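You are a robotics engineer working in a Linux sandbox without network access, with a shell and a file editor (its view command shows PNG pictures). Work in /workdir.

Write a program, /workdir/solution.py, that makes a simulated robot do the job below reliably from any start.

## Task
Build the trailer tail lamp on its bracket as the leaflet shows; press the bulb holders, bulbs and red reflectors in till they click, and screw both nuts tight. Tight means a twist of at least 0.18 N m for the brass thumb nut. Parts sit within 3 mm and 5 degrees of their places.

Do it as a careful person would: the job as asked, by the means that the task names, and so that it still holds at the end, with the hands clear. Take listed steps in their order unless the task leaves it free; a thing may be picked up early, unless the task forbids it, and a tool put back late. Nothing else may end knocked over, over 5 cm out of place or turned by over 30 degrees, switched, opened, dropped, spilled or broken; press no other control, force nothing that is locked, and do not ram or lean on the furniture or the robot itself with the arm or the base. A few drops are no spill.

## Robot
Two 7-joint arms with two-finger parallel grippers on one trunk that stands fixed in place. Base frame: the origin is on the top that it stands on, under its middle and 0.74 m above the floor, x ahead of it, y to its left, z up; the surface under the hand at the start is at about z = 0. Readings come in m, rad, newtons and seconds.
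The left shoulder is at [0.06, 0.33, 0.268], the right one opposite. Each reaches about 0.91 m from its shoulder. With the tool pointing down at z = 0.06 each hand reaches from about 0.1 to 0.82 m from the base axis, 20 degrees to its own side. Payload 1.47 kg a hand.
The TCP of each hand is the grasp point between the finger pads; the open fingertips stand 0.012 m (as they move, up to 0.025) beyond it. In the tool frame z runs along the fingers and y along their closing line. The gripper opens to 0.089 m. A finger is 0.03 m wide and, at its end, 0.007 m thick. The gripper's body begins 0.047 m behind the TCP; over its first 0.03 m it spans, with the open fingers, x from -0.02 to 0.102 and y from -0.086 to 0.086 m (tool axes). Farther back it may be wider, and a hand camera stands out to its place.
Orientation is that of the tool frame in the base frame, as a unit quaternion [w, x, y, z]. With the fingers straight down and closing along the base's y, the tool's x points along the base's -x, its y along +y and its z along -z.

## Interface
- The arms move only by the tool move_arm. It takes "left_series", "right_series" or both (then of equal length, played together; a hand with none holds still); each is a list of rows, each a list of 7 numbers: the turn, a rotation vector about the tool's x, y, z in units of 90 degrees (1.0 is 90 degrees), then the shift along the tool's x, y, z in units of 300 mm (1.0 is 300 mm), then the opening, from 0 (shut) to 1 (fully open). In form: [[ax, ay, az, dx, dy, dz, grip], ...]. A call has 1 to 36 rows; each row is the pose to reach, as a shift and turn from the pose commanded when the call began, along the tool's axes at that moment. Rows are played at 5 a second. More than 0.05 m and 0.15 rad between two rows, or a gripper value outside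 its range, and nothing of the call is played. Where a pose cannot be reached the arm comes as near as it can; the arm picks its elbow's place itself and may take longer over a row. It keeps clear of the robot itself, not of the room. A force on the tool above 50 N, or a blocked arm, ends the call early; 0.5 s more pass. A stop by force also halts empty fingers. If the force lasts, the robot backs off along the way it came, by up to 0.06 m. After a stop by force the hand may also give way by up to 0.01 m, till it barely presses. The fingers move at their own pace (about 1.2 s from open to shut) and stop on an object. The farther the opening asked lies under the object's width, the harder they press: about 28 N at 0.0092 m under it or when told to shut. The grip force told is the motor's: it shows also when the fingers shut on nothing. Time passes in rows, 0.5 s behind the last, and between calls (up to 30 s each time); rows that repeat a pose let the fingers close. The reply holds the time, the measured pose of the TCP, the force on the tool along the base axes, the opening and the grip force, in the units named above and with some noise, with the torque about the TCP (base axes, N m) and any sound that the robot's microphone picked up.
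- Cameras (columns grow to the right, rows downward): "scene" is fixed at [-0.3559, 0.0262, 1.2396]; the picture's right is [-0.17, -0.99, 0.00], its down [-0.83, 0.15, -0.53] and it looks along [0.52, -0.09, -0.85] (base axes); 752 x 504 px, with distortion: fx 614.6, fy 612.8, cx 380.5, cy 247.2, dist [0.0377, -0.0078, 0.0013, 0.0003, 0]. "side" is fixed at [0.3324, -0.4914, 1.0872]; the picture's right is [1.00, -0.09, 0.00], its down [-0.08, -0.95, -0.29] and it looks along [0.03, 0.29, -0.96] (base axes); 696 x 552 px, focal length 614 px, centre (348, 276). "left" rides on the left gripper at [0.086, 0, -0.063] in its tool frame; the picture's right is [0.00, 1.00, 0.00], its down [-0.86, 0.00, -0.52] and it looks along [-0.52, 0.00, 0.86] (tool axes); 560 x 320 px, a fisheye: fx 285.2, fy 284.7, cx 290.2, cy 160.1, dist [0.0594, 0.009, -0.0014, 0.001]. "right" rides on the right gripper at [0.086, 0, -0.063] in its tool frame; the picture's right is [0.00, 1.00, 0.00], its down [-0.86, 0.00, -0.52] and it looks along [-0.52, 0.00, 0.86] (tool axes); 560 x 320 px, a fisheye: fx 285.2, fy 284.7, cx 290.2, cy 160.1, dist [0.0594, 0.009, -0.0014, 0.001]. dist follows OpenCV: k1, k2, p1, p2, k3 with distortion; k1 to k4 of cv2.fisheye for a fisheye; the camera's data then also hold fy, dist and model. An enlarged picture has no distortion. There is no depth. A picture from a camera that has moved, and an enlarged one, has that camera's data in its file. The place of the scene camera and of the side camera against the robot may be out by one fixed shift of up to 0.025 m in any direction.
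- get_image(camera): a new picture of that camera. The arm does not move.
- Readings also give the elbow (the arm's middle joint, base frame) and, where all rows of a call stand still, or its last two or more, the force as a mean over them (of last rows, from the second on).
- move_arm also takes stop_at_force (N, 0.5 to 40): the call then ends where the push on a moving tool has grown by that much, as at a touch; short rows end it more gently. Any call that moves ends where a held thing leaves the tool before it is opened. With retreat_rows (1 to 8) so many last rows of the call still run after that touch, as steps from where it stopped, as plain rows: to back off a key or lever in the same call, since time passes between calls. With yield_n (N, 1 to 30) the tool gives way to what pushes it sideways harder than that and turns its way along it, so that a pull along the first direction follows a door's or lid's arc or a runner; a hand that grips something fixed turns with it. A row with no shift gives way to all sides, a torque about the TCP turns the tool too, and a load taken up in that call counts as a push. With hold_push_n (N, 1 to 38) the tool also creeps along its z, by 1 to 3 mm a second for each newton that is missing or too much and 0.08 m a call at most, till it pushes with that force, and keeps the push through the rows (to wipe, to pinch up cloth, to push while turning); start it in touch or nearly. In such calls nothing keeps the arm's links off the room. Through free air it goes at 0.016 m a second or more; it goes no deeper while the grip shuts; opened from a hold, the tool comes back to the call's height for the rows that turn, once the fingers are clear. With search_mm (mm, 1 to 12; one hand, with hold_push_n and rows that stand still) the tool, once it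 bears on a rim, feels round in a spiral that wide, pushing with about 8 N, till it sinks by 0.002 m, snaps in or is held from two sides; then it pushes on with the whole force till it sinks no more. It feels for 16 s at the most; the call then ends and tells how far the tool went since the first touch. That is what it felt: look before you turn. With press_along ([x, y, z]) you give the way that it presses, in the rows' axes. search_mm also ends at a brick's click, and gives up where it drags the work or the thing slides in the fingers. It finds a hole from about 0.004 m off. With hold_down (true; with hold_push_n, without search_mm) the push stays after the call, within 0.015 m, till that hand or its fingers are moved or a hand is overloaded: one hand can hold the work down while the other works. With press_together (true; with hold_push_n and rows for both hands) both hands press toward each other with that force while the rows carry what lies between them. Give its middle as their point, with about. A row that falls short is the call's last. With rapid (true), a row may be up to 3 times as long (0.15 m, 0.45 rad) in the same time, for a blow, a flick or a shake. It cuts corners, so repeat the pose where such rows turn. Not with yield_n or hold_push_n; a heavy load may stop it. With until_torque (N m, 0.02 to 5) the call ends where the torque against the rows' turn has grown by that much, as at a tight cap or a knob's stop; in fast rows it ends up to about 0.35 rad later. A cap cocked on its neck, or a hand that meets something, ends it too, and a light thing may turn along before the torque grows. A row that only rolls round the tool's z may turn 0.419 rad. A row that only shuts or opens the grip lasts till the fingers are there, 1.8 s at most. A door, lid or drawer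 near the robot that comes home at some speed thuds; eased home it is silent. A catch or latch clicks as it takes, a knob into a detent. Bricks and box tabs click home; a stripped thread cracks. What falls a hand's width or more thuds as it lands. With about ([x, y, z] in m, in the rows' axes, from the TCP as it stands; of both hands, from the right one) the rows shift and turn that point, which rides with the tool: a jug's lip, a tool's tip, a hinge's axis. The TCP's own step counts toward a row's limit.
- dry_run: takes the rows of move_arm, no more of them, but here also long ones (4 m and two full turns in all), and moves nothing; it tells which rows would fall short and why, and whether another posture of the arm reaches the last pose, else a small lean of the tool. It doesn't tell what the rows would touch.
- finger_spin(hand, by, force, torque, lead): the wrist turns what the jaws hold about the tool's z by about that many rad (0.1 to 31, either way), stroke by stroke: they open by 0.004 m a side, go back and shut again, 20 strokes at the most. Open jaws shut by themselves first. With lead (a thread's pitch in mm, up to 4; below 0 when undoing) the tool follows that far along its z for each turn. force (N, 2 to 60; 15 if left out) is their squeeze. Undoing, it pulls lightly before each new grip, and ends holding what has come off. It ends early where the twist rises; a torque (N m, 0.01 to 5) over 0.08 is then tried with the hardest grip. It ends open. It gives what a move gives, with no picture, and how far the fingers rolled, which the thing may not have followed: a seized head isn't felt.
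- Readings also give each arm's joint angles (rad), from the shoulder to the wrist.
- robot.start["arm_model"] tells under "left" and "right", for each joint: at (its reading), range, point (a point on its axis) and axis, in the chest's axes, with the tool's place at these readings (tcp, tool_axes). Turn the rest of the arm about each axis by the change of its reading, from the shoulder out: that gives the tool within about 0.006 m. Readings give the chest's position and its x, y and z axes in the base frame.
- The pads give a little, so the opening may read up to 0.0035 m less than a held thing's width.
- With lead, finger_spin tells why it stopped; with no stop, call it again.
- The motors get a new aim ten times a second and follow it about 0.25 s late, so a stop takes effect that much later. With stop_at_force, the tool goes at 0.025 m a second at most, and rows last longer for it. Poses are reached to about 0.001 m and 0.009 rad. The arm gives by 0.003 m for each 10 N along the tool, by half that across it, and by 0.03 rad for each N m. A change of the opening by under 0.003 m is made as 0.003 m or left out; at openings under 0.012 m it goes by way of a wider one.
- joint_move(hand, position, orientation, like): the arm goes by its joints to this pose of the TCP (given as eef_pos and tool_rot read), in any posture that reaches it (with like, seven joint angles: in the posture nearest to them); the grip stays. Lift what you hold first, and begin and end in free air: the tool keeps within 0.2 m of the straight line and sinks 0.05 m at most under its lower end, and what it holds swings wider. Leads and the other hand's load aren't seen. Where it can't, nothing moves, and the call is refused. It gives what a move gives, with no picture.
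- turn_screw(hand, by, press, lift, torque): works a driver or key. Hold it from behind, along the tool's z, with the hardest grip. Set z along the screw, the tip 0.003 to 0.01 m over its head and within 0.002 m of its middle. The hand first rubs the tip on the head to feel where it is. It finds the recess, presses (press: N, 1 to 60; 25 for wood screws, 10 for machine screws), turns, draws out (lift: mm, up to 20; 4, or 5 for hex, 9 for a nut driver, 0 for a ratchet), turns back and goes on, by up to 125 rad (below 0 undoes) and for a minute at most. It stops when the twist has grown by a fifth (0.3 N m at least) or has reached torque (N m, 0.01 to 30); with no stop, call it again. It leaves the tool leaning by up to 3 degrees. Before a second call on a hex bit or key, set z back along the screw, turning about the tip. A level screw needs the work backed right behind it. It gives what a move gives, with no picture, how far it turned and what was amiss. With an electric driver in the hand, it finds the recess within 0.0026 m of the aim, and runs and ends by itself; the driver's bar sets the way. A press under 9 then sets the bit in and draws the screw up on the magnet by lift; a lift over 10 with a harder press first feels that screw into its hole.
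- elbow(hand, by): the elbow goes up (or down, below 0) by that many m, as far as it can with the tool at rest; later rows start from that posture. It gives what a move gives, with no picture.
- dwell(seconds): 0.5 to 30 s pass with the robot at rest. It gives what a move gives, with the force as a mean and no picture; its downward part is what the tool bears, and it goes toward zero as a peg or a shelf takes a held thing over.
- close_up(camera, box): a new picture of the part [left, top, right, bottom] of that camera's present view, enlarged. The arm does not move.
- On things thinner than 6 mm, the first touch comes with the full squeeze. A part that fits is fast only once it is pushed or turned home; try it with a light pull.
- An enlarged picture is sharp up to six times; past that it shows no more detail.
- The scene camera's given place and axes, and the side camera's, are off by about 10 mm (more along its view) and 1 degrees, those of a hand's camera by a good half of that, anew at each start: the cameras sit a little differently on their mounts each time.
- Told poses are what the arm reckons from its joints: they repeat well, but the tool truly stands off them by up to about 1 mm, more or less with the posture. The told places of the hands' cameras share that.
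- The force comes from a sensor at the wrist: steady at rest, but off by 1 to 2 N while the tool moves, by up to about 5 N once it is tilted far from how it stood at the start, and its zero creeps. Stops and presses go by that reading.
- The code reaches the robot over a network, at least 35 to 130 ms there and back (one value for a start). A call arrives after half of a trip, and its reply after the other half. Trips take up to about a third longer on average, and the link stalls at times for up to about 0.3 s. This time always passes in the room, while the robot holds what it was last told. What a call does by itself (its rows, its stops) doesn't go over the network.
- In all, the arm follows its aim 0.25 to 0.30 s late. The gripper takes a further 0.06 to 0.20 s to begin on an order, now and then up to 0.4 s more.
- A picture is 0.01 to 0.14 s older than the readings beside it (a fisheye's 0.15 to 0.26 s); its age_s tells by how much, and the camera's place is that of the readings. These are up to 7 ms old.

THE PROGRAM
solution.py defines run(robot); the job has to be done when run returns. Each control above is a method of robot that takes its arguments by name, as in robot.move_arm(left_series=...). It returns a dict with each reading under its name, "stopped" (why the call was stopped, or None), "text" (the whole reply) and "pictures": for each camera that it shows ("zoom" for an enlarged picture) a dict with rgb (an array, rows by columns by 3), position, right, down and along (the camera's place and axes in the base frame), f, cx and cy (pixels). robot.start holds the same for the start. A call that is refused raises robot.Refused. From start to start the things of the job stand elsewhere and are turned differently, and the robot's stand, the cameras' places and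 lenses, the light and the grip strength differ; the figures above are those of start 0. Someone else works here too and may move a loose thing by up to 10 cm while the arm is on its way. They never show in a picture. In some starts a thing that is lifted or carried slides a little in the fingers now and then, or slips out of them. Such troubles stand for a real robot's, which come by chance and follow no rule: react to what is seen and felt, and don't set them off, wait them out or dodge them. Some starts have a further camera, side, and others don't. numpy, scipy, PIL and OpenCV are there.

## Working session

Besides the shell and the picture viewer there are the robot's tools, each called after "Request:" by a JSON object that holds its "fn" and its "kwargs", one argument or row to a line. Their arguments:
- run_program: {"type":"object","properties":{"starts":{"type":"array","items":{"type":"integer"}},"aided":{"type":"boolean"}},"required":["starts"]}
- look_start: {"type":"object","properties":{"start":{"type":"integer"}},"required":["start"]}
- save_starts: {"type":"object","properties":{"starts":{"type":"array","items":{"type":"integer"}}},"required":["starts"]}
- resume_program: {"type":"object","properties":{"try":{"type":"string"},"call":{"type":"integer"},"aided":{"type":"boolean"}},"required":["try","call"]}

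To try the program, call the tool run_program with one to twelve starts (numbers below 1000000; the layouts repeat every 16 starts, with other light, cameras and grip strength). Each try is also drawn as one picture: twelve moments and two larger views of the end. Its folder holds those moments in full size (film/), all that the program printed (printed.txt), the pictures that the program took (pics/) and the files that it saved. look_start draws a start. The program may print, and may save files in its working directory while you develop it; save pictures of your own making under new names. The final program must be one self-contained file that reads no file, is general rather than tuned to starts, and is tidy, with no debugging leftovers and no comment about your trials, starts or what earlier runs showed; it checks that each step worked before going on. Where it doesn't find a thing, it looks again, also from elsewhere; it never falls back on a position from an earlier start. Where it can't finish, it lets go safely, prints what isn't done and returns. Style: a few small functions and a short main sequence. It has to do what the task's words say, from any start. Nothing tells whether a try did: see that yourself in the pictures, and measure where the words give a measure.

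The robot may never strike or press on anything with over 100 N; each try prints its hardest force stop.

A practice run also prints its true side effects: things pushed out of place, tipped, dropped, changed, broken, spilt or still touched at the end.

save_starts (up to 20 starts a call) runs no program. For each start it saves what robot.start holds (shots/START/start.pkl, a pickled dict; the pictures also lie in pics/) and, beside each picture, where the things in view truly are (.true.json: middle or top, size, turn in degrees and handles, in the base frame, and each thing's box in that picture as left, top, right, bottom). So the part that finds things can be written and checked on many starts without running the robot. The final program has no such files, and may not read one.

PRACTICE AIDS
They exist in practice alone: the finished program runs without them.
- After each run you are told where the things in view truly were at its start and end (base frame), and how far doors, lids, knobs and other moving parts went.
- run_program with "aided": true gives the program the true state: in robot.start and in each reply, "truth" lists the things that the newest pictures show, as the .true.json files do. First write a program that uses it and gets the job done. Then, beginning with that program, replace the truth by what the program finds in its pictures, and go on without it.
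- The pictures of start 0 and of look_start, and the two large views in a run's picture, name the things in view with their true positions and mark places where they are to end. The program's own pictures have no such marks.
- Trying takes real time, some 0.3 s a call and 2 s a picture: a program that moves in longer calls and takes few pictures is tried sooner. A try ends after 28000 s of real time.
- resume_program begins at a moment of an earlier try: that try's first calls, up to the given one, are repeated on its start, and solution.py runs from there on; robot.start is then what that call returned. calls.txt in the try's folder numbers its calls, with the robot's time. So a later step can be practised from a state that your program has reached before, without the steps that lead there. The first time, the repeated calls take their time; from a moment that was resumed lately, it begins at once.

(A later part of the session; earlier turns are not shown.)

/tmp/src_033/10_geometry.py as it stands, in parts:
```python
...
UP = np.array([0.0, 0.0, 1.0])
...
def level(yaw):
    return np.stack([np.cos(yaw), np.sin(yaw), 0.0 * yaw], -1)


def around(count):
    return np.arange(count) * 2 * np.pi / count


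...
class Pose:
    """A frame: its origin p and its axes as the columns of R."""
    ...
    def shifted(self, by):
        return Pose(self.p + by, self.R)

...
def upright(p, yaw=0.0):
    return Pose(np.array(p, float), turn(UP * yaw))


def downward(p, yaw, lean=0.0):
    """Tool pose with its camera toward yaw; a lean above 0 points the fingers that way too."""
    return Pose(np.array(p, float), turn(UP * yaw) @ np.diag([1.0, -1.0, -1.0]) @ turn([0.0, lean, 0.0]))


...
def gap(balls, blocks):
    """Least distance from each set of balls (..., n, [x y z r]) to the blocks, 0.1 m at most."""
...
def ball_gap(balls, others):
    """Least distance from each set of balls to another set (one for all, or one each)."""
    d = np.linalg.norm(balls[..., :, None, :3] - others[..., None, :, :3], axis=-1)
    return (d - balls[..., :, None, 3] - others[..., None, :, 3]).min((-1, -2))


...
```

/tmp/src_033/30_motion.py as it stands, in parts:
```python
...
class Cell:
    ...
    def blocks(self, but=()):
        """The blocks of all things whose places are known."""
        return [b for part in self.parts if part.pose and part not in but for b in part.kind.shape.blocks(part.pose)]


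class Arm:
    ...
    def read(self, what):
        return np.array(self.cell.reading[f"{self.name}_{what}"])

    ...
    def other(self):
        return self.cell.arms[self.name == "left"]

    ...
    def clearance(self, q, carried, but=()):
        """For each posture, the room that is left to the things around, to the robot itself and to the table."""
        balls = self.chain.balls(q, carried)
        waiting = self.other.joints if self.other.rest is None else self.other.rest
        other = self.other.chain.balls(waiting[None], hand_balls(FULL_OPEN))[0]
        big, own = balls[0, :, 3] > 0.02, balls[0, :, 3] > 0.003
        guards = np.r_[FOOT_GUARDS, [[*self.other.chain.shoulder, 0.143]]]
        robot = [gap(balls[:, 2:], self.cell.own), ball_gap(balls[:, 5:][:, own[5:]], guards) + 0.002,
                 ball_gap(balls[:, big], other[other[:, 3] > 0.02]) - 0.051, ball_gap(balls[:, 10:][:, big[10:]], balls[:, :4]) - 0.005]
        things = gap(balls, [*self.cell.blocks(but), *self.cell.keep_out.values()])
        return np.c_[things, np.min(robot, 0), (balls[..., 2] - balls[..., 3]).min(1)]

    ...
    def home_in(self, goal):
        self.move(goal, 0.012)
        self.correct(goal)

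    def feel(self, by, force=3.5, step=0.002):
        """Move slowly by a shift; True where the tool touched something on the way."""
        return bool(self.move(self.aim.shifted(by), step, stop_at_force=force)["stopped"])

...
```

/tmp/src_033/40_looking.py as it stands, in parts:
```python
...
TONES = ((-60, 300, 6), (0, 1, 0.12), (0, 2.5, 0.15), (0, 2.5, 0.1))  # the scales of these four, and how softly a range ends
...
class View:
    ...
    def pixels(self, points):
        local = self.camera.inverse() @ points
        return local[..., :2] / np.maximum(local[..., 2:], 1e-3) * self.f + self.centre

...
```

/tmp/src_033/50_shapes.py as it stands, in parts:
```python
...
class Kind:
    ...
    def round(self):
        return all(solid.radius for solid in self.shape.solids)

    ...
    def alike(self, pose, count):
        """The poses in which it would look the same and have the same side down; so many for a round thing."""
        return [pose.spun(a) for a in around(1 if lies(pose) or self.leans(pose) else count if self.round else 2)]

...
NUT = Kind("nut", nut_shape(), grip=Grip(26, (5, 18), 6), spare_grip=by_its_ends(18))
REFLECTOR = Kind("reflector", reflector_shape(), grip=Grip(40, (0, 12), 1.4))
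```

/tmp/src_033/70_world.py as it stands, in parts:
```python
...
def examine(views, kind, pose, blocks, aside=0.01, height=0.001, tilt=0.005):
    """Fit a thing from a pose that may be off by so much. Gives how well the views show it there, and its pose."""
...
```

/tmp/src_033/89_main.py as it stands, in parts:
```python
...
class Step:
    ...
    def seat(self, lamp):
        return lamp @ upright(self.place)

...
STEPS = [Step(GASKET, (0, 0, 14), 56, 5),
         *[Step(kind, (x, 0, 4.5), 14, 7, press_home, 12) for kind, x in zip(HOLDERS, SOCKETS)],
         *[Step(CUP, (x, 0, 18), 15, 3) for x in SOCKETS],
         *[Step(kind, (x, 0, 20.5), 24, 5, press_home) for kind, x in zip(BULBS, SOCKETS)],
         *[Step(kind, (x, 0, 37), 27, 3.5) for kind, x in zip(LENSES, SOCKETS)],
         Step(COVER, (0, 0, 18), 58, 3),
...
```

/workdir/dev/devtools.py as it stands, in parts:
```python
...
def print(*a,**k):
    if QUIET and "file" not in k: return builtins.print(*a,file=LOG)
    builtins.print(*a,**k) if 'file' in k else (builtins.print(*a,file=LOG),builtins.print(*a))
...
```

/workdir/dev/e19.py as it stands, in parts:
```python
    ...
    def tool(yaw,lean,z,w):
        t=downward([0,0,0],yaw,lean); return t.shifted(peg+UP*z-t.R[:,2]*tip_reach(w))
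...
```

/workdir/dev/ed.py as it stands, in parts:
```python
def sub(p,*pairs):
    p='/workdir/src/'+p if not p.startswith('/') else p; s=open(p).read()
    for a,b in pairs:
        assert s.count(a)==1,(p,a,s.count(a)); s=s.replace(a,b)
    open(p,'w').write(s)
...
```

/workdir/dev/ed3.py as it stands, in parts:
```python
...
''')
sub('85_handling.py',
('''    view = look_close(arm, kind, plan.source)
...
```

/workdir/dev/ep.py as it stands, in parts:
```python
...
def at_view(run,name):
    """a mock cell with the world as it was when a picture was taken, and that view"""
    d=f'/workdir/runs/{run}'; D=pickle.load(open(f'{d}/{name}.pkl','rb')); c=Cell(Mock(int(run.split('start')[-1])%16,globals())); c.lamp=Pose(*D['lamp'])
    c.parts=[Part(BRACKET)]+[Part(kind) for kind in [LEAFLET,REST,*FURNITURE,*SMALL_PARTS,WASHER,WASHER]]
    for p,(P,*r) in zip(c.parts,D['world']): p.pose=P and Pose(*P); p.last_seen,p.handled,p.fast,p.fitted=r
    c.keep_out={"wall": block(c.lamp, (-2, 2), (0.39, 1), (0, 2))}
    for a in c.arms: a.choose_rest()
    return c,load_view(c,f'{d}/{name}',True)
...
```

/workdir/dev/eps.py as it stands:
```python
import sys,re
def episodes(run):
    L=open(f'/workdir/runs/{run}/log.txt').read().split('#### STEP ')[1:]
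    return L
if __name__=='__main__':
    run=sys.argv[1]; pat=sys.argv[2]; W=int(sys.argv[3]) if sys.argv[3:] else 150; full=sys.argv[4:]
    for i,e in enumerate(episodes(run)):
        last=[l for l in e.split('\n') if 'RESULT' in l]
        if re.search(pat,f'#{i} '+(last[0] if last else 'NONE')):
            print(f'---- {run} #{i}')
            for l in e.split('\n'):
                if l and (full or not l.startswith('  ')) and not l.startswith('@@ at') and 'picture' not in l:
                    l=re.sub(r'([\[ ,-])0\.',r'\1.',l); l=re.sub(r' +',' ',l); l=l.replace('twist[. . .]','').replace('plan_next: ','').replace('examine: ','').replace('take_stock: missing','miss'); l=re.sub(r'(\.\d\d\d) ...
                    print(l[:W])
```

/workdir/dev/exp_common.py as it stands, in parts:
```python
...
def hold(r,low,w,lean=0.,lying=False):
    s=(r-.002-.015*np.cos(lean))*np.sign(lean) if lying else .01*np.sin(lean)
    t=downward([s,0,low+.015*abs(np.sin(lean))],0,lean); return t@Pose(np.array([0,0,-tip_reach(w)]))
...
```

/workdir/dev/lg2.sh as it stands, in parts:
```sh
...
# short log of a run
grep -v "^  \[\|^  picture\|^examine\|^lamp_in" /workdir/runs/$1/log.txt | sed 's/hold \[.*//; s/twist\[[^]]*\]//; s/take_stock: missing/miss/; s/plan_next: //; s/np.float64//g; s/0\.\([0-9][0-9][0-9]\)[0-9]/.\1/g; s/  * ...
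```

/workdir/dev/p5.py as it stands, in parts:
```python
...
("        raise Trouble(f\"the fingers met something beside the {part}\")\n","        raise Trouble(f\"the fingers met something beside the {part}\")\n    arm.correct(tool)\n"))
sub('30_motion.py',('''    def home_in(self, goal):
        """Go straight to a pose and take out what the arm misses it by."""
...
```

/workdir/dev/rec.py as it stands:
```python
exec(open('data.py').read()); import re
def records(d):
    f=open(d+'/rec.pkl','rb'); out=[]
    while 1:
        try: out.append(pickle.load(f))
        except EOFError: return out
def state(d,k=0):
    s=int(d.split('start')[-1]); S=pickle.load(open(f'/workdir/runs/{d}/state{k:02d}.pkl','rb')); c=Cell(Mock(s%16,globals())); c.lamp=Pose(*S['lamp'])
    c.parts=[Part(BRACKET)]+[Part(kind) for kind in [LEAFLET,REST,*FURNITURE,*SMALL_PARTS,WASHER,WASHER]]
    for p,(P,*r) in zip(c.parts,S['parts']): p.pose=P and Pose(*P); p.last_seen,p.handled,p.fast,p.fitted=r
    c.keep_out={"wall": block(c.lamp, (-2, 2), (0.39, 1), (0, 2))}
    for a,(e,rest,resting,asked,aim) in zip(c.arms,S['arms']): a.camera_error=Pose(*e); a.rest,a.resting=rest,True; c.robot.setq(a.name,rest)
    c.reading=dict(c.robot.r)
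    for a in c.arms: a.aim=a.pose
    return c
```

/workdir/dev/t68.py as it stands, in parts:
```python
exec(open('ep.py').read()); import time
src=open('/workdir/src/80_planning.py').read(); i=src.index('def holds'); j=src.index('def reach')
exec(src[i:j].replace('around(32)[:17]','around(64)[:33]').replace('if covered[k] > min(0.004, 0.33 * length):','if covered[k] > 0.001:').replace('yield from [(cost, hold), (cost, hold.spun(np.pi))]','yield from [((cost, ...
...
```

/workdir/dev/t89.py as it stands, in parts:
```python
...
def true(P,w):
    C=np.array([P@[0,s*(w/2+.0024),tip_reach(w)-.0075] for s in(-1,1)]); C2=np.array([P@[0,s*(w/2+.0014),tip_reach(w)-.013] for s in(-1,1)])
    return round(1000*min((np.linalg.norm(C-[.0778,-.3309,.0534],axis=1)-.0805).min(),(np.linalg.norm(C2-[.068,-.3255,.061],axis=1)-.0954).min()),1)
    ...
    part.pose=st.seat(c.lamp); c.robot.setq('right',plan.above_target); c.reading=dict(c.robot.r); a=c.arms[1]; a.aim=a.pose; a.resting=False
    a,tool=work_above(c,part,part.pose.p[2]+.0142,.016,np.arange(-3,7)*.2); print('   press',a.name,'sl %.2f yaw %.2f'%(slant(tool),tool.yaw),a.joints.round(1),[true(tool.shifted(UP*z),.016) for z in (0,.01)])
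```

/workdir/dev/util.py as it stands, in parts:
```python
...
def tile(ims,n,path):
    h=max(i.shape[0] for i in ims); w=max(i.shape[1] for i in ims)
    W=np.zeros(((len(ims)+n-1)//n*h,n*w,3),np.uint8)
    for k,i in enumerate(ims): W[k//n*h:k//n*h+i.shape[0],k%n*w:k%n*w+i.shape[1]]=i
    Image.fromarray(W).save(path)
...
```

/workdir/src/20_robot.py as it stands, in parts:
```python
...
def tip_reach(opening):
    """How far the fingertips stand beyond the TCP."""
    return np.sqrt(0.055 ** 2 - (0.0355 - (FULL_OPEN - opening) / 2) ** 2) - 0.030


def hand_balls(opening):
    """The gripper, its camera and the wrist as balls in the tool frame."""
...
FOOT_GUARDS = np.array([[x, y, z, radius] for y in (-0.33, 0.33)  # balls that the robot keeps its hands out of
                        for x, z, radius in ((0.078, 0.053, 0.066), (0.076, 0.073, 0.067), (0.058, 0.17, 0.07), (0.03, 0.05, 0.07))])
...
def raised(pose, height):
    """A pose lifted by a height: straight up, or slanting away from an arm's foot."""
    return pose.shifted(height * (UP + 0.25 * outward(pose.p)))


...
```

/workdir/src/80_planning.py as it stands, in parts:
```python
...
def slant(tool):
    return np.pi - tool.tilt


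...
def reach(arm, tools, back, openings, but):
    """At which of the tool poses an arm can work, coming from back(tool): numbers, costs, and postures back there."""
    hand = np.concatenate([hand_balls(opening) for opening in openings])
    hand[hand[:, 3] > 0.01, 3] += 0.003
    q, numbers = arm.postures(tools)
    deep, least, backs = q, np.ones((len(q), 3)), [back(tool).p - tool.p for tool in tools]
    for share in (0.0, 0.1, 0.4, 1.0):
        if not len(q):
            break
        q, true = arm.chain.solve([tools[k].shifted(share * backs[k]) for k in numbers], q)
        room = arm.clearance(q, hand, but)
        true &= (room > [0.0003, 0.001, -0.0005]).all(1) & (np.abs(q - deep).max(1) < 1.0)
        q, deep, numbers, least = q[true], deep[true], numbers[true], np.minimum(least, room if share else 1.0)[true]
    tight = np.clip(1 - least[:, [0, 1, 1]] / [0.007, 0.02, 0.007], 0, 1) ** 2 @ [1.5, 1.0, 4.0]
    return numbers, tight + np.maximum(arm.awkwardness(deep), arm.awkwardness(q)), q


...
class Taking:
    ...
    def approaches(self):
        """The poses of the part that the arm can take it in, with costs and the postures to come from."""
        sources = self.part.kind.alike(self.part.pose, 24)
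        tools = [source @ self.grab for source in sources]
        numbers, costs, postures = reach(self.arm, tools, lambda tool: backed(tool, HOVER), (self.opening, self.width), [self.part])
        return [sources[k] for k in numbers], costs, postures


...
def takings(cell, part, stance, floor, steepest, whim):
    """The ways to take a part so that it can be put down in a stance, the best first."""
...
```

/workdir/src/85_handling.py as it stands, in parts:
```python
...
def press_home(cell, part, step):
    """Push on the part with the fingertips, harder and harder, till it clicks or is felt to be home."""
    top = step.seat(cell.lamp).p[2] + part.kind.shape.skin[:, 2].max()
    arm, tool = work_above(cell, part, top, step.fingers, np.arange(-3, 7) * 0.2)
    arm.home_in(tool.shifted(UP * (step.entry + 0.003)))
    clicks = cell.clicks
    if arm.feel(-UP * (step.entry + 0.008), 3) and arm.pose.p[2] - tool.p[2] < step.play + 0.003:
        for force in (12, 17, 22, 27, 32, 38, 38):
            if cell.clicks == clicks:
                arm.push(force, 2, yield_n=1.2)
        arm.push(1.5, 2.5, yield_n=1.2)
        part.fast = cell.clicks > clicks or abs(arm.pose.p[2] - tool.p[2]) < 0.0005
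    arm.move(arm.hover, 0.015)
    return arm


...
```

```bash
cd /workdir/dev; export OMP_NUM_THREADS=1 OPENBLAS_NUM_THREADS=1; cat > t90.py <<'E'
exec(open('t89.py').read().split('for d in')[0])
S=[s for s in pickle.load(open('s035.pkl','rb')) if -.55<s['lean']<-.3 and -.7<s['yaw']<-.1 and s['z']<.06]
for s in sorted(S,key=lambda s:(round(s['w'],2),s['z'])):
    P=Pose(*s['P']); h=hand_balls(s['w']); raw=ball_gap(np.c_[P@h[:,:3],h[:,3]][None],FOOT_GUARDS)[0]
    print('w%2.0f z%2.0f yaw%.2f lean%.2f  x %5.1f  raw %4.1f true %4.1f'%(s['w']*1e3,s['z']*1e3,s['yaw'],s['lean'],((P@[0,0,tip_reach(s['w'])]-[.154,-.37,0])@level(-.4))*1e3,raw*1e3,true(P,s['w'])))
E
timeout 560 python3 -u t90.py 2>&1
```

```text
w 0 z 9 yaw-0.48 lean-0.36  x -15.3  raw -0.4 true -0.5
w 0 z12 yaw-0.63 lean-0.41  x -15.3  raw -1.2 true -1.1
w 0 z17 yaw-0.47 lean-0.44  x -13.8  raw -0.7 true -1.1
w 0 z21 yaw-0.22 lean-0.45  x -10.8  raw -0.0 true  0.0
w 0 z25 yaw-0.57 lean-0.44  x  -9.3  raw  0.7 true  0.8
w 0 z26 yaw-0.38 lean-0.45  x  -9.3  raw  0.5 true  0.7
w 0 z29 yaw-0.43 lean-0.42  x  -7.7  raw  1.0 true  1.0
w 0 z35 yaw-0.41 lean-0.35  x  -7.8  raw -0.6 true -0.9
w 0 z36 yaw-0.22 lean-0.42  x  -7.8  raw -0.7 true -0.6
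w 0 z41 yaw-0.31 lean-0.54  x  -9.2  raw -1.6 true -1.0
w 0 z44 yaw-0.60 lean-0.41  x  -7.7  raw -1.1 true -1.2
w 0 z48 yaw-0.20 lean-0.54  x  -7.8  raw -0.2 true -0.2
w 0 z51 yaw-0.41 lean-0.49  x  -9.3  raw -1.5 true -1.8
w 0 z52 yaw-0.30 lean-0.44  x  -7.7  raw -0.7 true -1.0
w 0 z56 yaw-0.14 lean-0.40  x  -7.8  raw -0.8 true -1.8
w 0 z59 yaw-0.57 lean-0.32  x  -7.7  raw -0.6 true -1.7
w16 z15 yaw-0.64 lean-0.40  x -12.3  raw  0.4 true -0.5
w16 z19 yaw-0.27 lean-0.32  x  -9.2  raw -0.2 true -0.4
w16 z22 yaw-0.31 lean-0.36  x  -9.3  raw  0.1 true -0.6
w16 z24 yaw-0.58 lean-0.47  x -10.8  raw -0.1 true -0.2
w16 z24 yaw-0.36 lean-0.47  x  -9.3  raw  0.7 true  0.9
w16 z25 yaw-0.57 lean-0.32  x  -9.3  raw  0.4 true -0.8
w16 z34 yaw-0.34 lean-0.36  x  -6.2  raw  0.3 true -0.0
w16 z38 yaw-0.18 lean-0.43  x  -4.8  raw  0.1 true  0.3
w16 z44 yaw-0.66 lean-0.52  x  -7.8  raw -0.9 true -0.7
w16 z50 yaw-0.18 lean-0.34  x  -4.8  raw -0.8 true -1.4
w16 z53 yaw-0.16 lean-0.41  x  -4.8  raw -0.1 true -0.7
w16 z55 yaw-0.64 lean-0.41  x  -7.8  raw -1.0 true -1.9
w16 z56 yaw-0.24 lean-0.35  x  -6.2  raw -1.0 true -1.9
w40 z 9 yaw-0.27 lean-0.43  x -15.3  raw -0.5 true -1.2
w40 z10 yaw-0.68 lean-0.50  x -16.7  raw  0.0 true -1.5
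w40 z16 yaw-0.65 lean-0.46  x -13.8  raw  0.4 true -1.0
w40 z18 yaw-0.14 lean-0.52  x  -9.3  raw -0.9 true -0.7
w40 z20 yaw-0.21 lean-0.45  x  -9.3  raw -0.3 true -0.6
w40 z20 yaw-0.16 lean-0.32  x  -6.3  raw  0.2 true -0.6
w40 z31 yaw-0.60 lean-0.41  x  -9.3  raw  0.5 true -0.8
w40 z36 yaw-0.27 lean-0.55  x  -7.7  raw -0.9 true -0.6
w40 z47 yaw-0.59 lean-0.50  x  -9.3  raw -0.0 true -1.3
w40 z47 yaw-0.25 lean-0.31  x  -6.3  raw -2.1 true -3.2
w40 z48 yaw-0.70 lean-0.40  x  -6.2  raw -0.6 true -1.8
w40 z52 yaw-0.33 lean-0.53  x  -9.3  raw -0.9 true -1.9
w40 z59 yaw-0.52 lean-0.31  x -10.8  raw -0.3 true -2.9
w49 z10 yaw-0.18 lean-0.39  x -12.3  raw -0.8 true -1.6
w49 z11 yaw-0.37 lean-0.49  x -18.3  raw  0.3 true -1.4
w49 z12 yaw-0.20 lean-0.30  x  -7.8  raw  1.9 true  1.2
w49 z17 yaw-0.51 lean-0.40  x -16.8  raw  2.1 true -1.1
w49 z27 yaw-0.67 lean-0.36  x  -7.8  raw  1.4 true -0.4
w49 z29 yaw-0.37 lean-0.47  x -10.8  raw  0.5 true -0.3
w49 z30 yaw-0.27 lean-0.55  x  -7.8  raw  0.7 true  0.8
w49 z32 yaw-0.16 lean-0.53  x  -4.8  raw -0.2 true  0.2
w49 z40 yaw-0.11 lean-0.33  x  -1.8  raw -0.9 true -1.6
w49 z46 yaw-0.59 lean-0.40  x  -9.3  raw  0.2 true -1.8
w49 z49 yaw-0.58 lean-0.40  x -10.8  raw -0.7 true -2.9
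w49 z52 yaw-0.34 lean-0.38  x  -9.3  raw -1.3 true -3.0
w49 z52 yaw-0.23 lean-0.50  x  -6.3  raw -0.6 true -1.5
w49 z53 yaw-0.32 lean-0.52  x  -9.3  raw -0.6 true -1.9
w49 z55 yaw-0.66 lean-0.43  x  -7.8  raw  0.7 true -1.4
w49 z57 yaw-0.60 lean-0.37  x  -9.3  raw  0.6 true -2.1
w49 z58 yaw-0.67 lean-0.53  x  -7.8  raw  0.9 true -0.5
```

```bash
cd /workdir/dev; python3 - <<'E'
exec(open('ed.py').read())
sub('30_motion.py',("own[5:]], guards) + 0.002,","own[5:]], guards),"),("[[*self.other.chain.shoulder, 0.143]]","[[*self.other.chain.shoulder, 0.141]]"))
sub('80_planning.py',("[0.007, 0.02, 0.007], 0, 1) ** 2 @ [1.5, 1.0, 4.0]","[0.007, 0.02, 0.006], 0, 1) ** 2 @ [1.5, 1.0, 4.0]"))
sub('85_handling.py',
('''    arm.home_in(tool.shifted(UP * (step.entry + 0.003)))
    clicks = cell.clicks
    if arm.feel(-UP * (step.entry + 0.008), 3) and''','''    arm.home_in(raised(tool, step.entry + 0.003))
    clicks = cell.clicks
    if arm.feel(tool.p - raised(tool, step.entry + 0.008).p, 3) and'''))
E
export OMP_NUM_THREADS=1 OPENBLAS_NUM_THREADS=1; sed -i 's/for z in (0,.01)\])/for z in (0,.01)],true(raised(tool,.01),.016))/' t89.py; timeout 560 python3 -u t89.py 2>&1 | sed 's/np.float64//g'
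```

```text
033_start118 0 True right 4.3 sl 0.39 yaw -0.39 tx 0.0120 [ 1.1  0.3 -1.6  2.7 -2.9 -0.9  2.7] [(3.2), (0.4), (0.1), (1.0), (4.3)] 29s
   press right sl 0.40 yaw -0.52 [ 1.1  0.2 -1.6  2.7 -2.9 -0.9  2.9] [(1.4), (-0.8)] 1.7
033_start118 -0.001 True right 4.5 sl 0.39 yaw -0.52 tx 0.0120 [ 1.1  0.3 -1.6  2.7 -2.9 -0.9  2.8] [(3.0), (0.2), (-0.1), (0.8), (4.1)] 28s
   press right sl 0.60 yaw -0.52 [ 0.7  0.8 -1.4  2.6 -2.6 -1.2  2.3] [(3.8), (1.8)] 4.3
033_start118 0.001 True right 3.8 sl 0.39 yaw -0.39 tx 0.0120 [ 1.1  0.3 -1.6  2.7 -2.9 -0.9  2.7] [(4.1), (1.3), (1.1), (2.0), (5.3)] 26s
   press right sl 0.40 yaw -0.52 [ 1.1  0.2 -1.6  2.7 -2.9 -0.9  2.9] [(2.2), (0.1)] 2.5
033_start113 0 True right 4.3 sl 0.39 yaw -0.52 tx 0.0120 [ 1.1  0.3 -1.6  2.7 -2.9 -0.9  2.8] [(3.7), (0.9), (0.6), (1.6), (4.9)] 29s
   press right sl 0.40 yaw -0.52 [ 1.1  0.2 -1.6  2.7 -2.9 -0.9  2.9] [(1.3), (-0.9)] 1.6
033_start113 -0.001 True right 4.5 sl 0.39 yaw -0.52 tx 0.0120 [ 1.1  0.3 -1.7  2.7 -2.9 -0.9  2.8] [(3.0), (0.2), (-0.1), (0.8), (4.1)] 28s
   press right sl 0.60 yaw -0.52 [ 0.7  0.8 -1.4  2.6 -2.6 -1.2  2.3] [(3.6), (1.7)] 4.1
033_start113 0.001 True right 4.0 sl 0.39 yaw -0.39 tx 0.0120 [ 1.1  0.3 -1.6  2.7 -2.9 -0.9  2.7] [(3.8), (1.0), (0.7), (1.6), (4.9)] 29s
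   press right sl 0.40 yaw -0.52 [ 1.1  0.2 -1.6  2.7 -2.9 -0.9  2.9] [(2.1), (-0.0)] 2.4
```

```bash
cd /workdir/dev; export OMP_NUM_THREADS=1 OPENBLAS_NUM_THREADS=1; cat > t91.py <<'E'
exec(open('t89.py').read().split('for d in')[0])
c=state('033_start118',19); R=c.arms[1]; st=STEPS[19]; seat=st.seat(c.lamp).p; part=[p for p in c.parts if p.kind is REFLECTOR and not p.fitted][0]
hand=hand_balls(.049); hand[hand[:,3]>.01,3]+=.003
for lean in (.33,.39):
  for tx in (0.003,.006,.009,.012):
    row=[]
    for yaw in (-.13,-.26,-.39,-.52,-.65):
        t=downward([0,0,0],yaw,-lean); t=t.shifted(seat-level(yaw)*tx+UP*(.0014+.015*np.sin(lean))-t.R[:,2]*tip_reach(.04))
        k,cost,q=reach(R,[t.shifted(UP*.004)],lambda x:raised(x,.055),(.049,),[part])
        def g(P,w=.04,h=None): h=hand_balls(w); return ball_gap(np.c_[P@h[:,:3],h[:,3]][None],FOOT_GUARDS)[0]*1e3
        B=np.c_[t@hand[:,:3],hand[:,3]]; th=[gap(B[i:i+1][None],c.blocks([part])[2:] if 0 else [b for b in c.blocks([part]) if b.top>.006])[0] for i in range(len(B))]
        row.append('%4s g%4.1f t%4.1f/%2d'%('%.1f'%cost.min() if len(k) else '-',min(g(raised(t.shifted(UP*.008),h)) for h in(0,.007,.02)),min(th)*1e3,np.argmin(th)))
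    print(lean,tx,' | '.join(row))
print(hand[[0,12,28,29,30,45,46]])
E
timeout 560 python3 -u t91.py 2>&1
```

```text
0.33 0.003    - g 3.6 t 2.9/ 0 |    - g 6.5 t 1.3/26 |    - g 9.6 t-2.5/26 |    - g10.7 t-5.8/26 |    - g 7.5 t-8.5/26
0.33 0.006  4.1 g 0.6 t 1.4/ 0 |  2.0 g 3.6 t 1.5/ 0 |  2.6 g 6.8 t 0.2/26 |    - g 7.9 t-3.3/26 |    - g 4.6 t-6.3/26
0.33 0.009    - g-2.3 t 0.1/ 0 |  3.3 g 0.7 t 0.3/ 0 |  2.4 g 4.0 t 1.8/28 |  2.9 g 5.1 t-0.8/26 |    - g 1.8 t-4.1/26
0.33 0.012    - g-5.2 t-0.8/ 0 |    - g-2.1 t-0.5/ 0 |  4.6 g 1.2 t 3.4/28 |    - g 2.3 t 0.5/28 |    - g-1.1 t-1.8/26
0.39 0.003  2.1 g 3.6 t 0.6/ 0 |    - g 6.5 t-1.3/26 |    - g 9.7 t-4.9/26 |    - g10.7 t-8.0/26 |    - g 7.5 t-10.2/26
0.39 0.006  3.7 g 0.7 t-1.6/ 0 |  2.1 g 3.7 t-1.6/ 0 |    - g 6.8 t-2.2/26 |    - g 7.9 t-5.6/26 |    - g 4.7 t-8.3/26
0.39 0.009    - g-2.1 t-3.5/ 0 |    - g 0.8 t-3.4/ 0 |  2.2 g 4.0 t-0.5/28 |    - g 5.1 t-3.1/26 |    - g 1.8 t-6.1/26
0.39 0.012    - g-5.0 t-5.1/ 0 |    - g-2.1 t-4.9/ 0 |  2.5 g 1.2 t 0.6/28 |  2.5 g 2.3 t-1.5/28 |    - g-1.1 t-3.8/26
Traceback (most recent call last):
  File "/workdir/dev/t91.py", line 14, in <module>
    print(hand[[0,12,28,29,30,45,46]])
          ~~~~^^^^^^^^^^^^^^^^^^^^^^^
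IndexError: index 46 is out of bounds for axis 0 with size 46
```

```bash
cd /workdir/dev; python3 - <<'E'
exec(open('ed.py').read())
sub('80_planning.py',("@ [1.5, 1.0, 4.0]","@ [1.5, 1.0, 10.0]"))
E
export OMP_NUM_THREADS=1 OPENBLAS_NUM_THREADS=1; timeout 560 python3 -u t89.py 2>&1 | sed 's/np.float64//g'
```

```text
033_start118 0 True right 4.5 sl 0.39 yaw -0.52 tx 0.0120 [ 1.1  0.3 -1.6  2.7 -2.9 -0.9  2.8] [(3.7), (0.9), (0.7), (1.6), (4.9)] 29s
   press right sl 0.60 yaw -0.52 [ 0.7  0.8 -1.4  2.6 -2.6 -1.2  2.3] [(4.6), (2.6)] 5.1
033_start118 -0.001 True right 5.0 sl 0.39 yaw -0.52 tx 0.0120 [ 1.1  0.3 -1.6  2.7 -2.9 -0.9  2.8] [(3.0), (0.2), (-0.1), (0.8), (4.1)] 27s
   press right sl 0.60 yaw -0.52 [ 0.7  0.8 -1.4  2.6 -2.6 -1.2  2.3] [(3.8), (1.8)] 4.3
033_start118 0.001 True right 4.1 sl 0.39 yaw -0.39 tx 0.0120 [ 1.1  0.3 -1.6  2.7 -2.9 -0.9  2.7] [(4.1), (1.3), (1.1), (2.0), (5.3)] 26s
   press right sl 0.60 yaw -0.52 [ 0.7  0.8 -1.4  2.6 -2.6 -1.2  2.3] [(5.4), (3.5)] 5.9
033_start113 0 True right 4.4 sl 0.39 yaw -0.52 tx 0.0120 [ 1.1  0.3 -1.6  2.7 -2.9 -0.9  2.8] [(3.7), (0.9), (0.6), (1.6), (4.9)] 28s
   press right sl 0.60 yaw -0.52 [ 0.7  0.8 -1.4  2.6 -2.6 -1.2  2.3] [(4.4), (2.5)] 5.0
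033_start113 -0.001 True right 4.9 sl 0.39 yaw -0.52 tx 0.0120 [ 1.1  0.3 -1.7  2.7 -2.9 -0.9  2.8] [(3.0), (0.2), (-0.1), (0.8), (4.1)] 28s
   press right sl 0.60 yaw -0.52 [ 0.7  0.8 -1.4  2.6 -2.6 -1.2  2.3] [(3.6), (1.7)] 4.1
033_start113 0.001 True right 4.1 sl 0.39 yaw -0.52 tx 0.0120 [ 1.   0.3 -1.6  2.7 -2.9 -0.9  2.8] [(4.4), (1.6), (1.4), (2.3), (5.6)] 31s
   press right sl 0.60 yaw -0.52 [ 0.7  0.8 -1.4  2.6 -2.6 -1.2  2.3] [(5.3), (3.3)] 5.8
```

```bash
cd /workdir/dev; export OMP_NUM_THREADS=1 OPENBLAS_NUM_THREADS=1; timeout 100 python3 eps.py 033_start125 "#17" 34 full | grep -v "joint [lr] p\|joint_move" | cut -c1-220; cat ep.py; cat e17.py
```

```text
---- 033_start125 #17
17 nut at call 620 clock 1228
== nut FIT left cost0.2 slants .00
 [621] 1231s move_ l p[.369,.319,.
miss nut | hunches 
miss | hunches 
== nut FIT left cost0.2 slants .00
 [629] 1243s move_ l p[.637,.609,.
miss nut | hunches 
miss | hunches 
== nut FIT left cost0.2 slants .00
 [636] 1251s move_ l p[.637,.609,.
miss nut | hunches 
miss | hunches 
== nut FIT left cost0.2 slants .00
 [643] 1259s move_ l p[.637,.609,.
miss nut | hunches 
miss | hunches 
== nut FIT left cost0.2 slants .00
 [650] 1267s move_ l p[.636,.609,.
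miss nut | hunches 
miss | hunches 
== nut FIT left cost0.2 slants .00
 [657] 1275s move_ l p[.637,.609,.
miss nut | hunches 
miss | hunches 
== nut FIT left cost0.2 slants .00
 [664] 1283s move_ l p[.637,.609,.
miss nut | hunches 
miss | hunches 
== nut FIT left cost0.2 slants .00
 [671] 1291s move_ l p[.636,.609,.
miss nut | hunches 
miss | hunches 
== nut FIT left cost0.2 slants .00
 [678] 1299s move_ l p[.637,.609,.
miss nut | hunches 
miss | hunches 
== nut FIT left cost0.2 slants .00
 [685] 1308s move_ l p[.636,.609,.
miss nut | hunches 
miss | hunches 
== nut FIT left cost0.2 slants .00
 [692] 1316s move_ l p[.637,.609,.
miss nut | hunches 
miss | hunches 
== nut FIT left cost0.2 slants .00
 [699] 1324s move_ l p[.636,.609,.
miss nut | hunches 
miss | hunches 
== nut FIT left cost0.2 slants .00
 [706] 1332s move_ l p[.636,.609,.
miss nut | hunches 
miss | hunches 
== nut FIT left cost0.2 slants .00
 [713] 1340s move_ l p[.637,.609,.
miss nut | hunches 
miss | hunches 
== nut FIT left cost0.2 slants .00
 [720] 1348s move_ l p[.637,.609,.
miss nut | hunches 
miss | hunches 
== nut FIT left cost0.2 slants .00
 [727] 1355s move_ l p[.636,.61,.2
miss nut | hunches 
miss | hunches 
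== nut FIT left cost0.2 slants .00
 [734] 1364s move_ l p[.637,.609,.
miss nut | hunches 
miss | hunches 
== nut FIT left cost0.2 slants .00
 [741] 1372s move_ l p[.637,.609,.
miss nut | hunches 
miss | hunches 
== nut FIT left cost0.2 slants .00
 [748] 1380s move_ l p[.636,.609,.
miss nut | hunches 
miss | hunches 
== nut FIT left cost0.2 slants .00
 [755] 1388s move_ l p[.637,.609,.
miss nut | hunches 
Stopped: the nut could not be fitt
exec(open('rec.py').read())
def at_view(run,name):
    """a mock cell with the world as it was when a picture was taken, and that view"""
    d=f'/workdir/runs/{run}'; D=pickle.load(open(f'{d}/{name}.pkl','rb')); c=Cell(Mock(int(run.split('start')[-1])%16,globals())); c.lamp=Pose(*D['lamp'])
    c.parts=[Part(BRACKET)]+[Part(kind) for kind in [LEAFLET,REST,*FURNITURE,*SMALL_PARTS,WASHER,WASHER]]
    for p,(P,*r) in zip(c.parts,D['world']): p.pose=P and Pose(*P); p.last_seen,p.handled,p.fast,p.fitted=r
    c.keep_out={"wall": block(c.lamp, (-2, 2), (0.39, 1), (0, 2))}
    for a in c.arms: a.choose_rest()
    return c,load_view(c,f'{d}/{name}',True)
def crop(run,name,half=.06,size=200,point=None,items=()):
    c=Cell(Mock(0,globals())); v=load_view(c,f'/workdir/runs/{run}/{name}',True)
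    return overlay(v,items,(v.point if point is None else np.array(point),half),size,f'{run[-2:]} {name}')
# practice only: go on from a picture of an earlier try
import glob, os
CASES=[('026_start99','v0690',14),('026_start100','v0089',0),('026_start105','v0347',6),('026_start108','v0286',6),('026_start96','v0839',11),('026_start102','v0973',17)]
if os.path.exists('/workdir/dev/cases.txt'): CASES+=[(a,b,int(c)) for a,b,c in (l.split() for l in open('/workdir/dev/cases.txt') if l.strip())]
_pn=plan_next
def plan_next(cell,part,step,whim):
    log('@@ at',_pp(part.pose),part.middle); return _pn(cell,part,step,whim)
_trace('push_clear',lambda r,*a:'pushed')
def run(robot):
    revive(robot,0); r=robot.start
    def off(case):
        D=pickle.load(open(f'/workdir/runs/{case[0]}/{case[1]}.pkl','rb'))['reading']
        return np.abs(np.r_[D['left_eef_pos'],D['right_eef_pos']]-np.r_[r['left_eef_pos'],r['right_eef_pos']]).max()
    d,name,k=min(CASES,key=off); log('case',d,name,k,off((d,name)))
    c=load_state(robot,d,k); D=pickle.load(open(f'/workdir/runs/{d}/{name}.pkl','rb')); c.n=int(name[1:])
    for p,(P,*x) in zip(c.parts,D['world']): p.pose=P and Pose(*P); p.last_seen,p.handled,p.fast,p.fitted=x
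    for a in c.arms: a.aim,a.asked,a.resting=a.pose,a.opening,bool(np.abs(a.joints-a.rest).max()<.2)
    t=c.reading['clock']; LIMIT.update(total=t+500,step=500)
    try:
        for step in STEPS[k:k+(3 if k==17 else 1)]: install(c,step); print(step.kind.name,'fitted in',round(c.reading['clock']-t),'s')
    except (Stuck,Watchdog) as e: print('FAILED',repr(e))
```

```bash
cd /workdir/dev; export OMP_NUM_THREADS=1 OPENBLAS_NUM_THREADS=1; cat > t92.py <<'E'
exec(open('t89.py').read().split('for d in')[0])
c=state('033_start118',19); R=c.arms[1]; st=STEPS[19]; part=[p for p in c.parts if p.kind is REFLECTOR and not p.fitted][0]
targets=REFLECTOR.alike(st.seat(c.lamp).shifted(UP*st.play),48)
for way in takings(c,part,targets[0],upright([0,0,-REFLECTOR.grip.lowest]),.62,0):
    if way.arm is R and way.opening>.05 and .3<slant(targets[0]@way.hold):
        tools=[t@way.hold for t in targets]; k,cost,q=reach(R,tools,lambda t:raised(t,.055),(.049,),[part])
        print('%.2f'%way.cost,way.hold.p,'tx %.4f'%(way.hold@[0,0,tip_reach(.04)])[0],'sl %.2f'%slant(tools[0]),[(round(tools[i].yaw,2),round(x,2)) for i,x in sorted(zip(k,cost),key=lambda a:a[1])[:5:2]],len(k) and way.approaches[1].min())
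E
timeout 560 python3 -u t92.py 2>&1 | sed 's/np.float64//g'; python3 - <<'E'
exec(open('ep.py').read())
import glob
V=sorted(os.path.basename(f)[:-4] for f in glob.glob('/workdir/runs/033_start125/v06[23]*.png')); print(V)
tile([np.array(Image.open(f'/workdir/runs/033_start125/{v}.png').resize((560,336))) for v in V[:4]],2,'/tmp/a.png')
E
```

```text
1.56 [0.0028 0.     0.0292] tx 0.0120 sl 0.39 [] 0
1.56 [0.0028 0.     0.0292] tx 0.0120 sl 0.39 [((-0.52), (2.68)), ((-0.39), (3.28))] 0.00048077635849758023
2.44 [-0.0001  0.      0.0297] tx 0.0091 sl 0.39 [] 0
2.44 [-0.0001  0.      0.0297] tx 0.0091 sl 0.39 [((-0.39), (2.18))] 0.00045936665982011034
2.55 [-0.0097  0.      0.0295] tx -0.0006 sl 0.39 [] 0
2.55 [-0.0097  0.      0.0295] tx -0.0006 sl 0.39 [((0.0), (2.4)), ((0.13), (8.56))] 0.0003902290968787061
2.56 [-0.0032  0.      0.0296] tx 0.0101 sl 0.59 [] 0
2.56 [-0.0032  0.      0.0296] tx 0.0101 sl 0.59 [] 0
3.45 [-0.005   0.      0.0296] tx 0.0083 sl 0.59 [] 0
3.45 [-0.005   0.      0.0296] tx 0.0083 sl 0.59 [] 0
['v0620', 'v0625', 'v0628', 'v0632', 'v0635', 'v0639']
```

View /tmp/a.png

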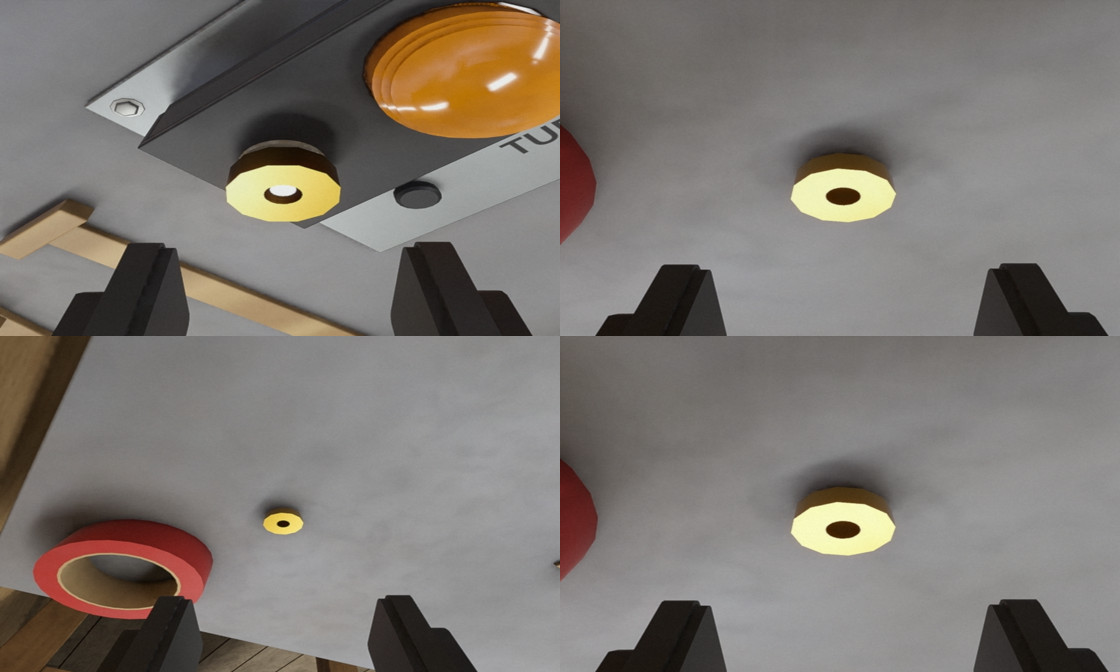

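```bash
cd /workdir/dev; export OMP_NUM_THREADS=1 OPENBLAS_NUM_THREADS=1; cat ../src/60_seeing.py | sed -n '/^def likeness/,$p'; sed -n '/^def nut_shape/,/^$/p' ../src/50_shapes.py; grep -n "brass" ../src/*.py | cut -c1-200; cat > t93.py <<'E'
exec(open('ep.py').read())
c,v=at_view('033_start125','v0625'); part=[p for p in c.parts if p.kind is NUT and not p.fitted][0]
s,pose=examine([v],NUT,part.pose,c.blocks([part]),height=.0002); print(s,pose.p,part.pose.p)
P=pose@(level(around(8))*.009+UP*.012); px=v.pixels(P).astype(int); print(v.rgb[px[:,1],px[:,0]].tolist())
for t,(lo,hi,_) in zip(v.tones,TONES): print((t[px[:,1],px[:,0]]/255*(hi-lo)+lo).round(2))
E
timeout 200 python3 t93.py
```

```text
def likeness(view, shape, pose, blocks=()):
    """How well the picture shows the shape in this pose (0 to 1), and what share of it is in sight.

    Its edges must show, also those that run crosswise to the most, and so must each of its colours.
    """
    _, normals, clear, share = match_edges(view, shape, pose, 0.2 * shape.step, blocks)
    if not share:
        return 0.0, 0.0
    crosswise, colours = clear[np.abs(normals @ np.linalg.eigh(normals.T @ normals)[1][:, 2]) < 0.7], []
    for colour, spots in shape.spots(pose.inverse() @ view.camera.p).items():
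        spots = (pose @ spots)[view.sees(pose @ spots, blocks)]
        colours.append(view.look_up(view.colour(colour), spots).mean() if len(spots) else 0.5)
    return min(clear.mean(), 0.25 + crosswise.sum() / max(len(crosswise), 1)) * min(1.0, 0.25 + min(colours)), share


def coloured_rays(view, colour, size, stride):
    """Rays down to where the picture shows a colour, and edges within some distance; each falls by one."""
    wide = int(size * view.scale) + 1
    patch = cv2.dilate(view.colour(colour), np.ones((2 * stride + 1,) * 2)) > 0.5
    patch &= cv2.blur(np.abs(view.grain(1.0)), (wide, wide)) > 0.12
    rays = view.rays(np.argwhere(patch[::stride, ::stride])[:, ::-1] * stride)
    rays = rays[unit(rays)[:, 2] < -0.45]
    return rays / -rays[:, 2:]


def guesses(view, shape, stance, yaws, blocks, count, within, floors=()):
    """Rough poses for a thing that rests in a stance on the bench or on a floor: where its colours and edges suit the picture."""
    (colour, main), eye = next(iter(shape.spots(stance.inverse() @ UP).items())), view.camera.p
    size, stride = np.ptp(shape.skin, axis=0).max(), max(1, round(0.9 * shape.step * view.scale))
    anchor = main[np.argmin(np.linalg.norm(main - main.mean(0), axis=1))]
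    rays, fall = coloured_rays(view, colour, min(2 * size, 0.11), stride), eye[2] - (stance @ anchor)[2]
    spots = eye + rays * fall
    for floor in sorted(floors, key=lambda b: b.top):
        higher = eye + rays * (fall - max(0.0, floor.top - (stance @ shape.skin)[:, 2].min()))
        spots = np.where(floor.under(higher)[:, None], higher, spots)
    spots = spots[within.distance(spots) < 0]
    spots, found, chosen = spots[view.sees(spots, blocks)], [], []
    for yaw in yaws:
        pose = upright([0, 0, 0], yaw) @ stance
        pose, good, paint = pose.shifted(-(pose @ anchor)), spots, np.ones(len(spots))
        for name, places in shape.spots(pose.inverse() @ UP).items():
            paint = np.minimum(paint, view.look_up(view.colour(name), good, pose @ places).mean(1))
            good, paint = good[paint > 0.45], paint[paint > 0.45]
        tiles = np.floor(good[:, :2] / (size + 0.04)) @ [1, 1000]
        for tile in np.unique(tiles):
            here, middle = good[tiles == tile], good[tiles == tile].mean(0)
            points, directions = (x[::1 + len(x) // 70] @ pose.R.T for x in shape.edges(pose.shifted(middle).inverse() @ eye))
            along = unit(np.subtract(*view.pixels(points + pose.p + middle + [1e-4 * directions, 0 * directions]))) @ [1, -1j]
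            edges = (view.look_up(view.grain(0.5 * stride), here, points + pose.p) @ np.complex64(-along ** 2)).real / (len(points) + 1)
            score = edges * np.minimum(1.0, 0.25 + paint[tiles == tile])
            for _ in range(2):
                k = np.argmax(score)
                found.append((score[k], pose.shifted(here[k])))
                score[np.linalg.norm(here - here[k], axis=1) < min(0.6 * size, 0.02)] = 0.0
    for score, pose in sorted(found, key=lambda f: -f[0]):
        if score > 0.25 and len(chosen) < count and all(np.abs(pose @ shape.skin - p @ shape.skin).max() > 3 * shape.step for p in chosen):
            chosen.append(pose)
    return chosen


def nut_shape():
    shape = Shape(2).turned((8, 0), (8, 5)).turned((12.8, 5), (12.8, 18)).lines(ring(4.2, 0), ring(12.8, 5), ring(12.8, 18))
    return shape.hole(4.2, 18, 0).painted("brass", ring(9.5, 15, sides=10))

../src/40_looking.py:4:    "red": ((-20, 14), (0.38, 2)), "orange": ((18, 41), (0.5, 2)), "brass": ((39, 62), (0.3, 2)), "blue": ((195, 235), (0.22, 2)),
../src/50_shapes.py:149:    return shape.hole(4.2, 18, 0).painted("brass", ring(9.5, 15, sides=10))
0.20605018734931946 [0.615  0.6462 0.0003] [0.617  0.6456 0.0001]
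[[243, 245, 185], [240, 242, 185], [241, 242, 187], [243, 244, 183], [242, 241, 175], [242, 244, 182], [241, 242, 182], [245, 243, 186]]
[65.65 67.06 65.65 65.65 64.24 65.65 65.65 61.41]
[0.24 0.24 0.23 0.25 0.27 0.25 0.25 0.24]
[1.85 1.85 1.84 1.85 1.83 1.85 1.84 1.77]
[1.82 1.81 1.76 1.75 1.72 1.74 1.76 1.73]
```

```bash
cd /workdir/dev; for f in t66.py t69.py t77.py t78.py t20.py; do echo "## $f"; head -c 900 $f; echo; done
```

```text
## t66.py
exec(open('ep.py').read()); import time
KINDS={k.name:k for k in [*HOLDERS,*LENSES,CUP,NUT,REFLECTOR,WASHER]}
CASES=[('84','v0300','orange holder',[0.2988,0.2908,0.0178]),('89','v0217','red holder',[0.581,0.1923,0.0158]),('81','v0163','nut',[0.278,0.1141,0.0092]),('81','v0185','nut',[0.2978,-0.21,0.0105]),
('84','v0157','washer',[0.2965,0.4934,0.0195]),('81','v0782','washer',[0.0982,0.0901,0.0075]),('89','v0759','red lens',[0.4637,-0.0834,0.0239]),('88','v0856','reflector',[.5394,.2719,.007]),
('84','v0779','red lens',[.138,.028,.019]),('88','v0646','red lens',[.122,-.254,.019]),('89','v0835','white lens',[.515,-.42,.019]),('88','v0394','cup',None)]
for s,n,k,P in CASES[int(sys.argv[1])::2]:
    c,v=at_view('024_start'+s,n); kind=KINDS[k]
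    part=min([p for p in c.parts if p.kind is kind],key=lambda p:0 if not p.pose else np.linalg.norm(p.middle-(P or 9))); part.lose(); part.handled=Tru
## t69.py
exec(open('rec.py').read())
R=records('/workdir/runs/'+sys.argv[1])
for r in R:
    if int(sys.argv[2])<=r['n']<=int(sys.argv[3]) and r['control']=='finger_spin':
        h=r['hand']; print(r['n'],np.round(r['before'][h][0],2),np.round(r['after'][h][0],2),' '.join(l for l in r['text'].split('\n') if l.startswith(('fingers','strokes','stopped')))[:110])

## t77.py
exec(open('ep.py').read()); import time
_co=come_over
def come_over(cell,part,tools,costs,opening):
    a,t=_co(cell,part,tools,costs,opening); w=unit((part.middle-t.p)*[1,1,0]); print(a.name,t.p-UP*tip_reach(0),'way',w,'in rack',w@first(cell,RACK).pose.R); raise Trouble()
c,v=at_view('026_start99','v0690'); part=[p for p in c.parts if p.kind is WASHER and p.handled and not p.fitted][0]; part.lose(); recognise(c,[v],[WASHER],bench(c))
for _ in range(3):
    with suppress(Trouble): push_clear(c,part)
c,v=at_view('026_start100','v0089'); part=first(c,GASKET); recognise(c,[v],[GASKET],bench(c))
for _ in range(2):
    with suppress(Trouble): push_clear(c,part)
for run,n in (('026_start100','v0089'),('026_start100','v0104'),('026_start100','v0119')):
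    c,v=at_view(run,n); part=first(c,GASKET); part.lose(); recognise(c,[v],[GASKET],bench(c))
    try: p,f=plan_next(c,part,STEPS[0],0); t=p.sou
## t78.py
exec(open('ep.py').read()); import time
c,v=at_view('026_start100','v0089'); part=first(c,GASKET); part.lose(); recognise(c,[v],[GASKET],bench(c))
st=GASKET.resting(0); ways=takings(c,part,st,floor_under(GASKET,st),1.25,0); print(len(ways),[(round(s[0][0],2),round(s[0][1],2)) for s in free_spots(c,part,STEPS[0].seat(c.lamp))][:8])
for w in ways[:12]:
    hand=np.r_[hand_balls(w.opening),hand_balls(w.width)]; hand[hand[:,3]>.01,3]+=.003; T=part.pose@w.grab; B=np.c_[T@hand[:,:3],hand[:,3]]
    print(w.arm.name,T.p,w.opening,len(w.approaches[0]),(B[:,2]-B[:,3]).min().round(4),[(str(p),round(float(gap(B,p.kind.shape.blocks(p.pose))),4)) for p in c.parts if p.pose and p is not part and gap(B,p.kind.shape.blocks(p.pose))<.002])
for e,g,a,h in grips(part):
    P=part.pose@a; print(P.p,P.tilt,(P@GASKET.shape.skin)[:,2].min(),(part.pose@GASKET.shape.skin)[:,2].min(),len(list(holds(g,[floor_under(
## t20.py
"""planner on recorded layouts"""
exec(open('data.py').read()); import time,sys
from multiprocessing import Pool
def world(d):
    s=int(d.split('start')[-1]); c=Cell(Mock(s%16,globals())); c.lamp=Pose(*pickle.load(open(d+'/cal.pkl','rb'))['lamp'])
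    c.parts=[Part(BRACKET,c.lamp)]+[Part(k) for k in [LEAFLET,REST,*FURNITURE,*SMALL_PARTS,WASHER,WASHER]]; T=pickle.load(open(d+'/truth.pkl','rb'))
    for p,(n,P) in zip(c.parts,pickle.load(open(d+'/stock.pkl','rb'))):
        p.pose=P and Pose(*P)
        if not P and p.kind is not REST and 'bulb' not in n:
            ok=c.lamp@grid((-.5,.5),(-.3,.3),.05); ok=ok[gap(np.c_[ok,np.full(len(ok),.07)][:,None],c.own+c.blocks())>0]; p.pose=upright(ok[np.argmin(np.linalg.norm(ok-[.5,0,0],axis=1))])
        if 'bulb' in n:
            t=[t for t in T if t['name']==n.replace(' ',' lamp ')][0]
            if not P or np.linalg.norm(p.middle-t['centre
```

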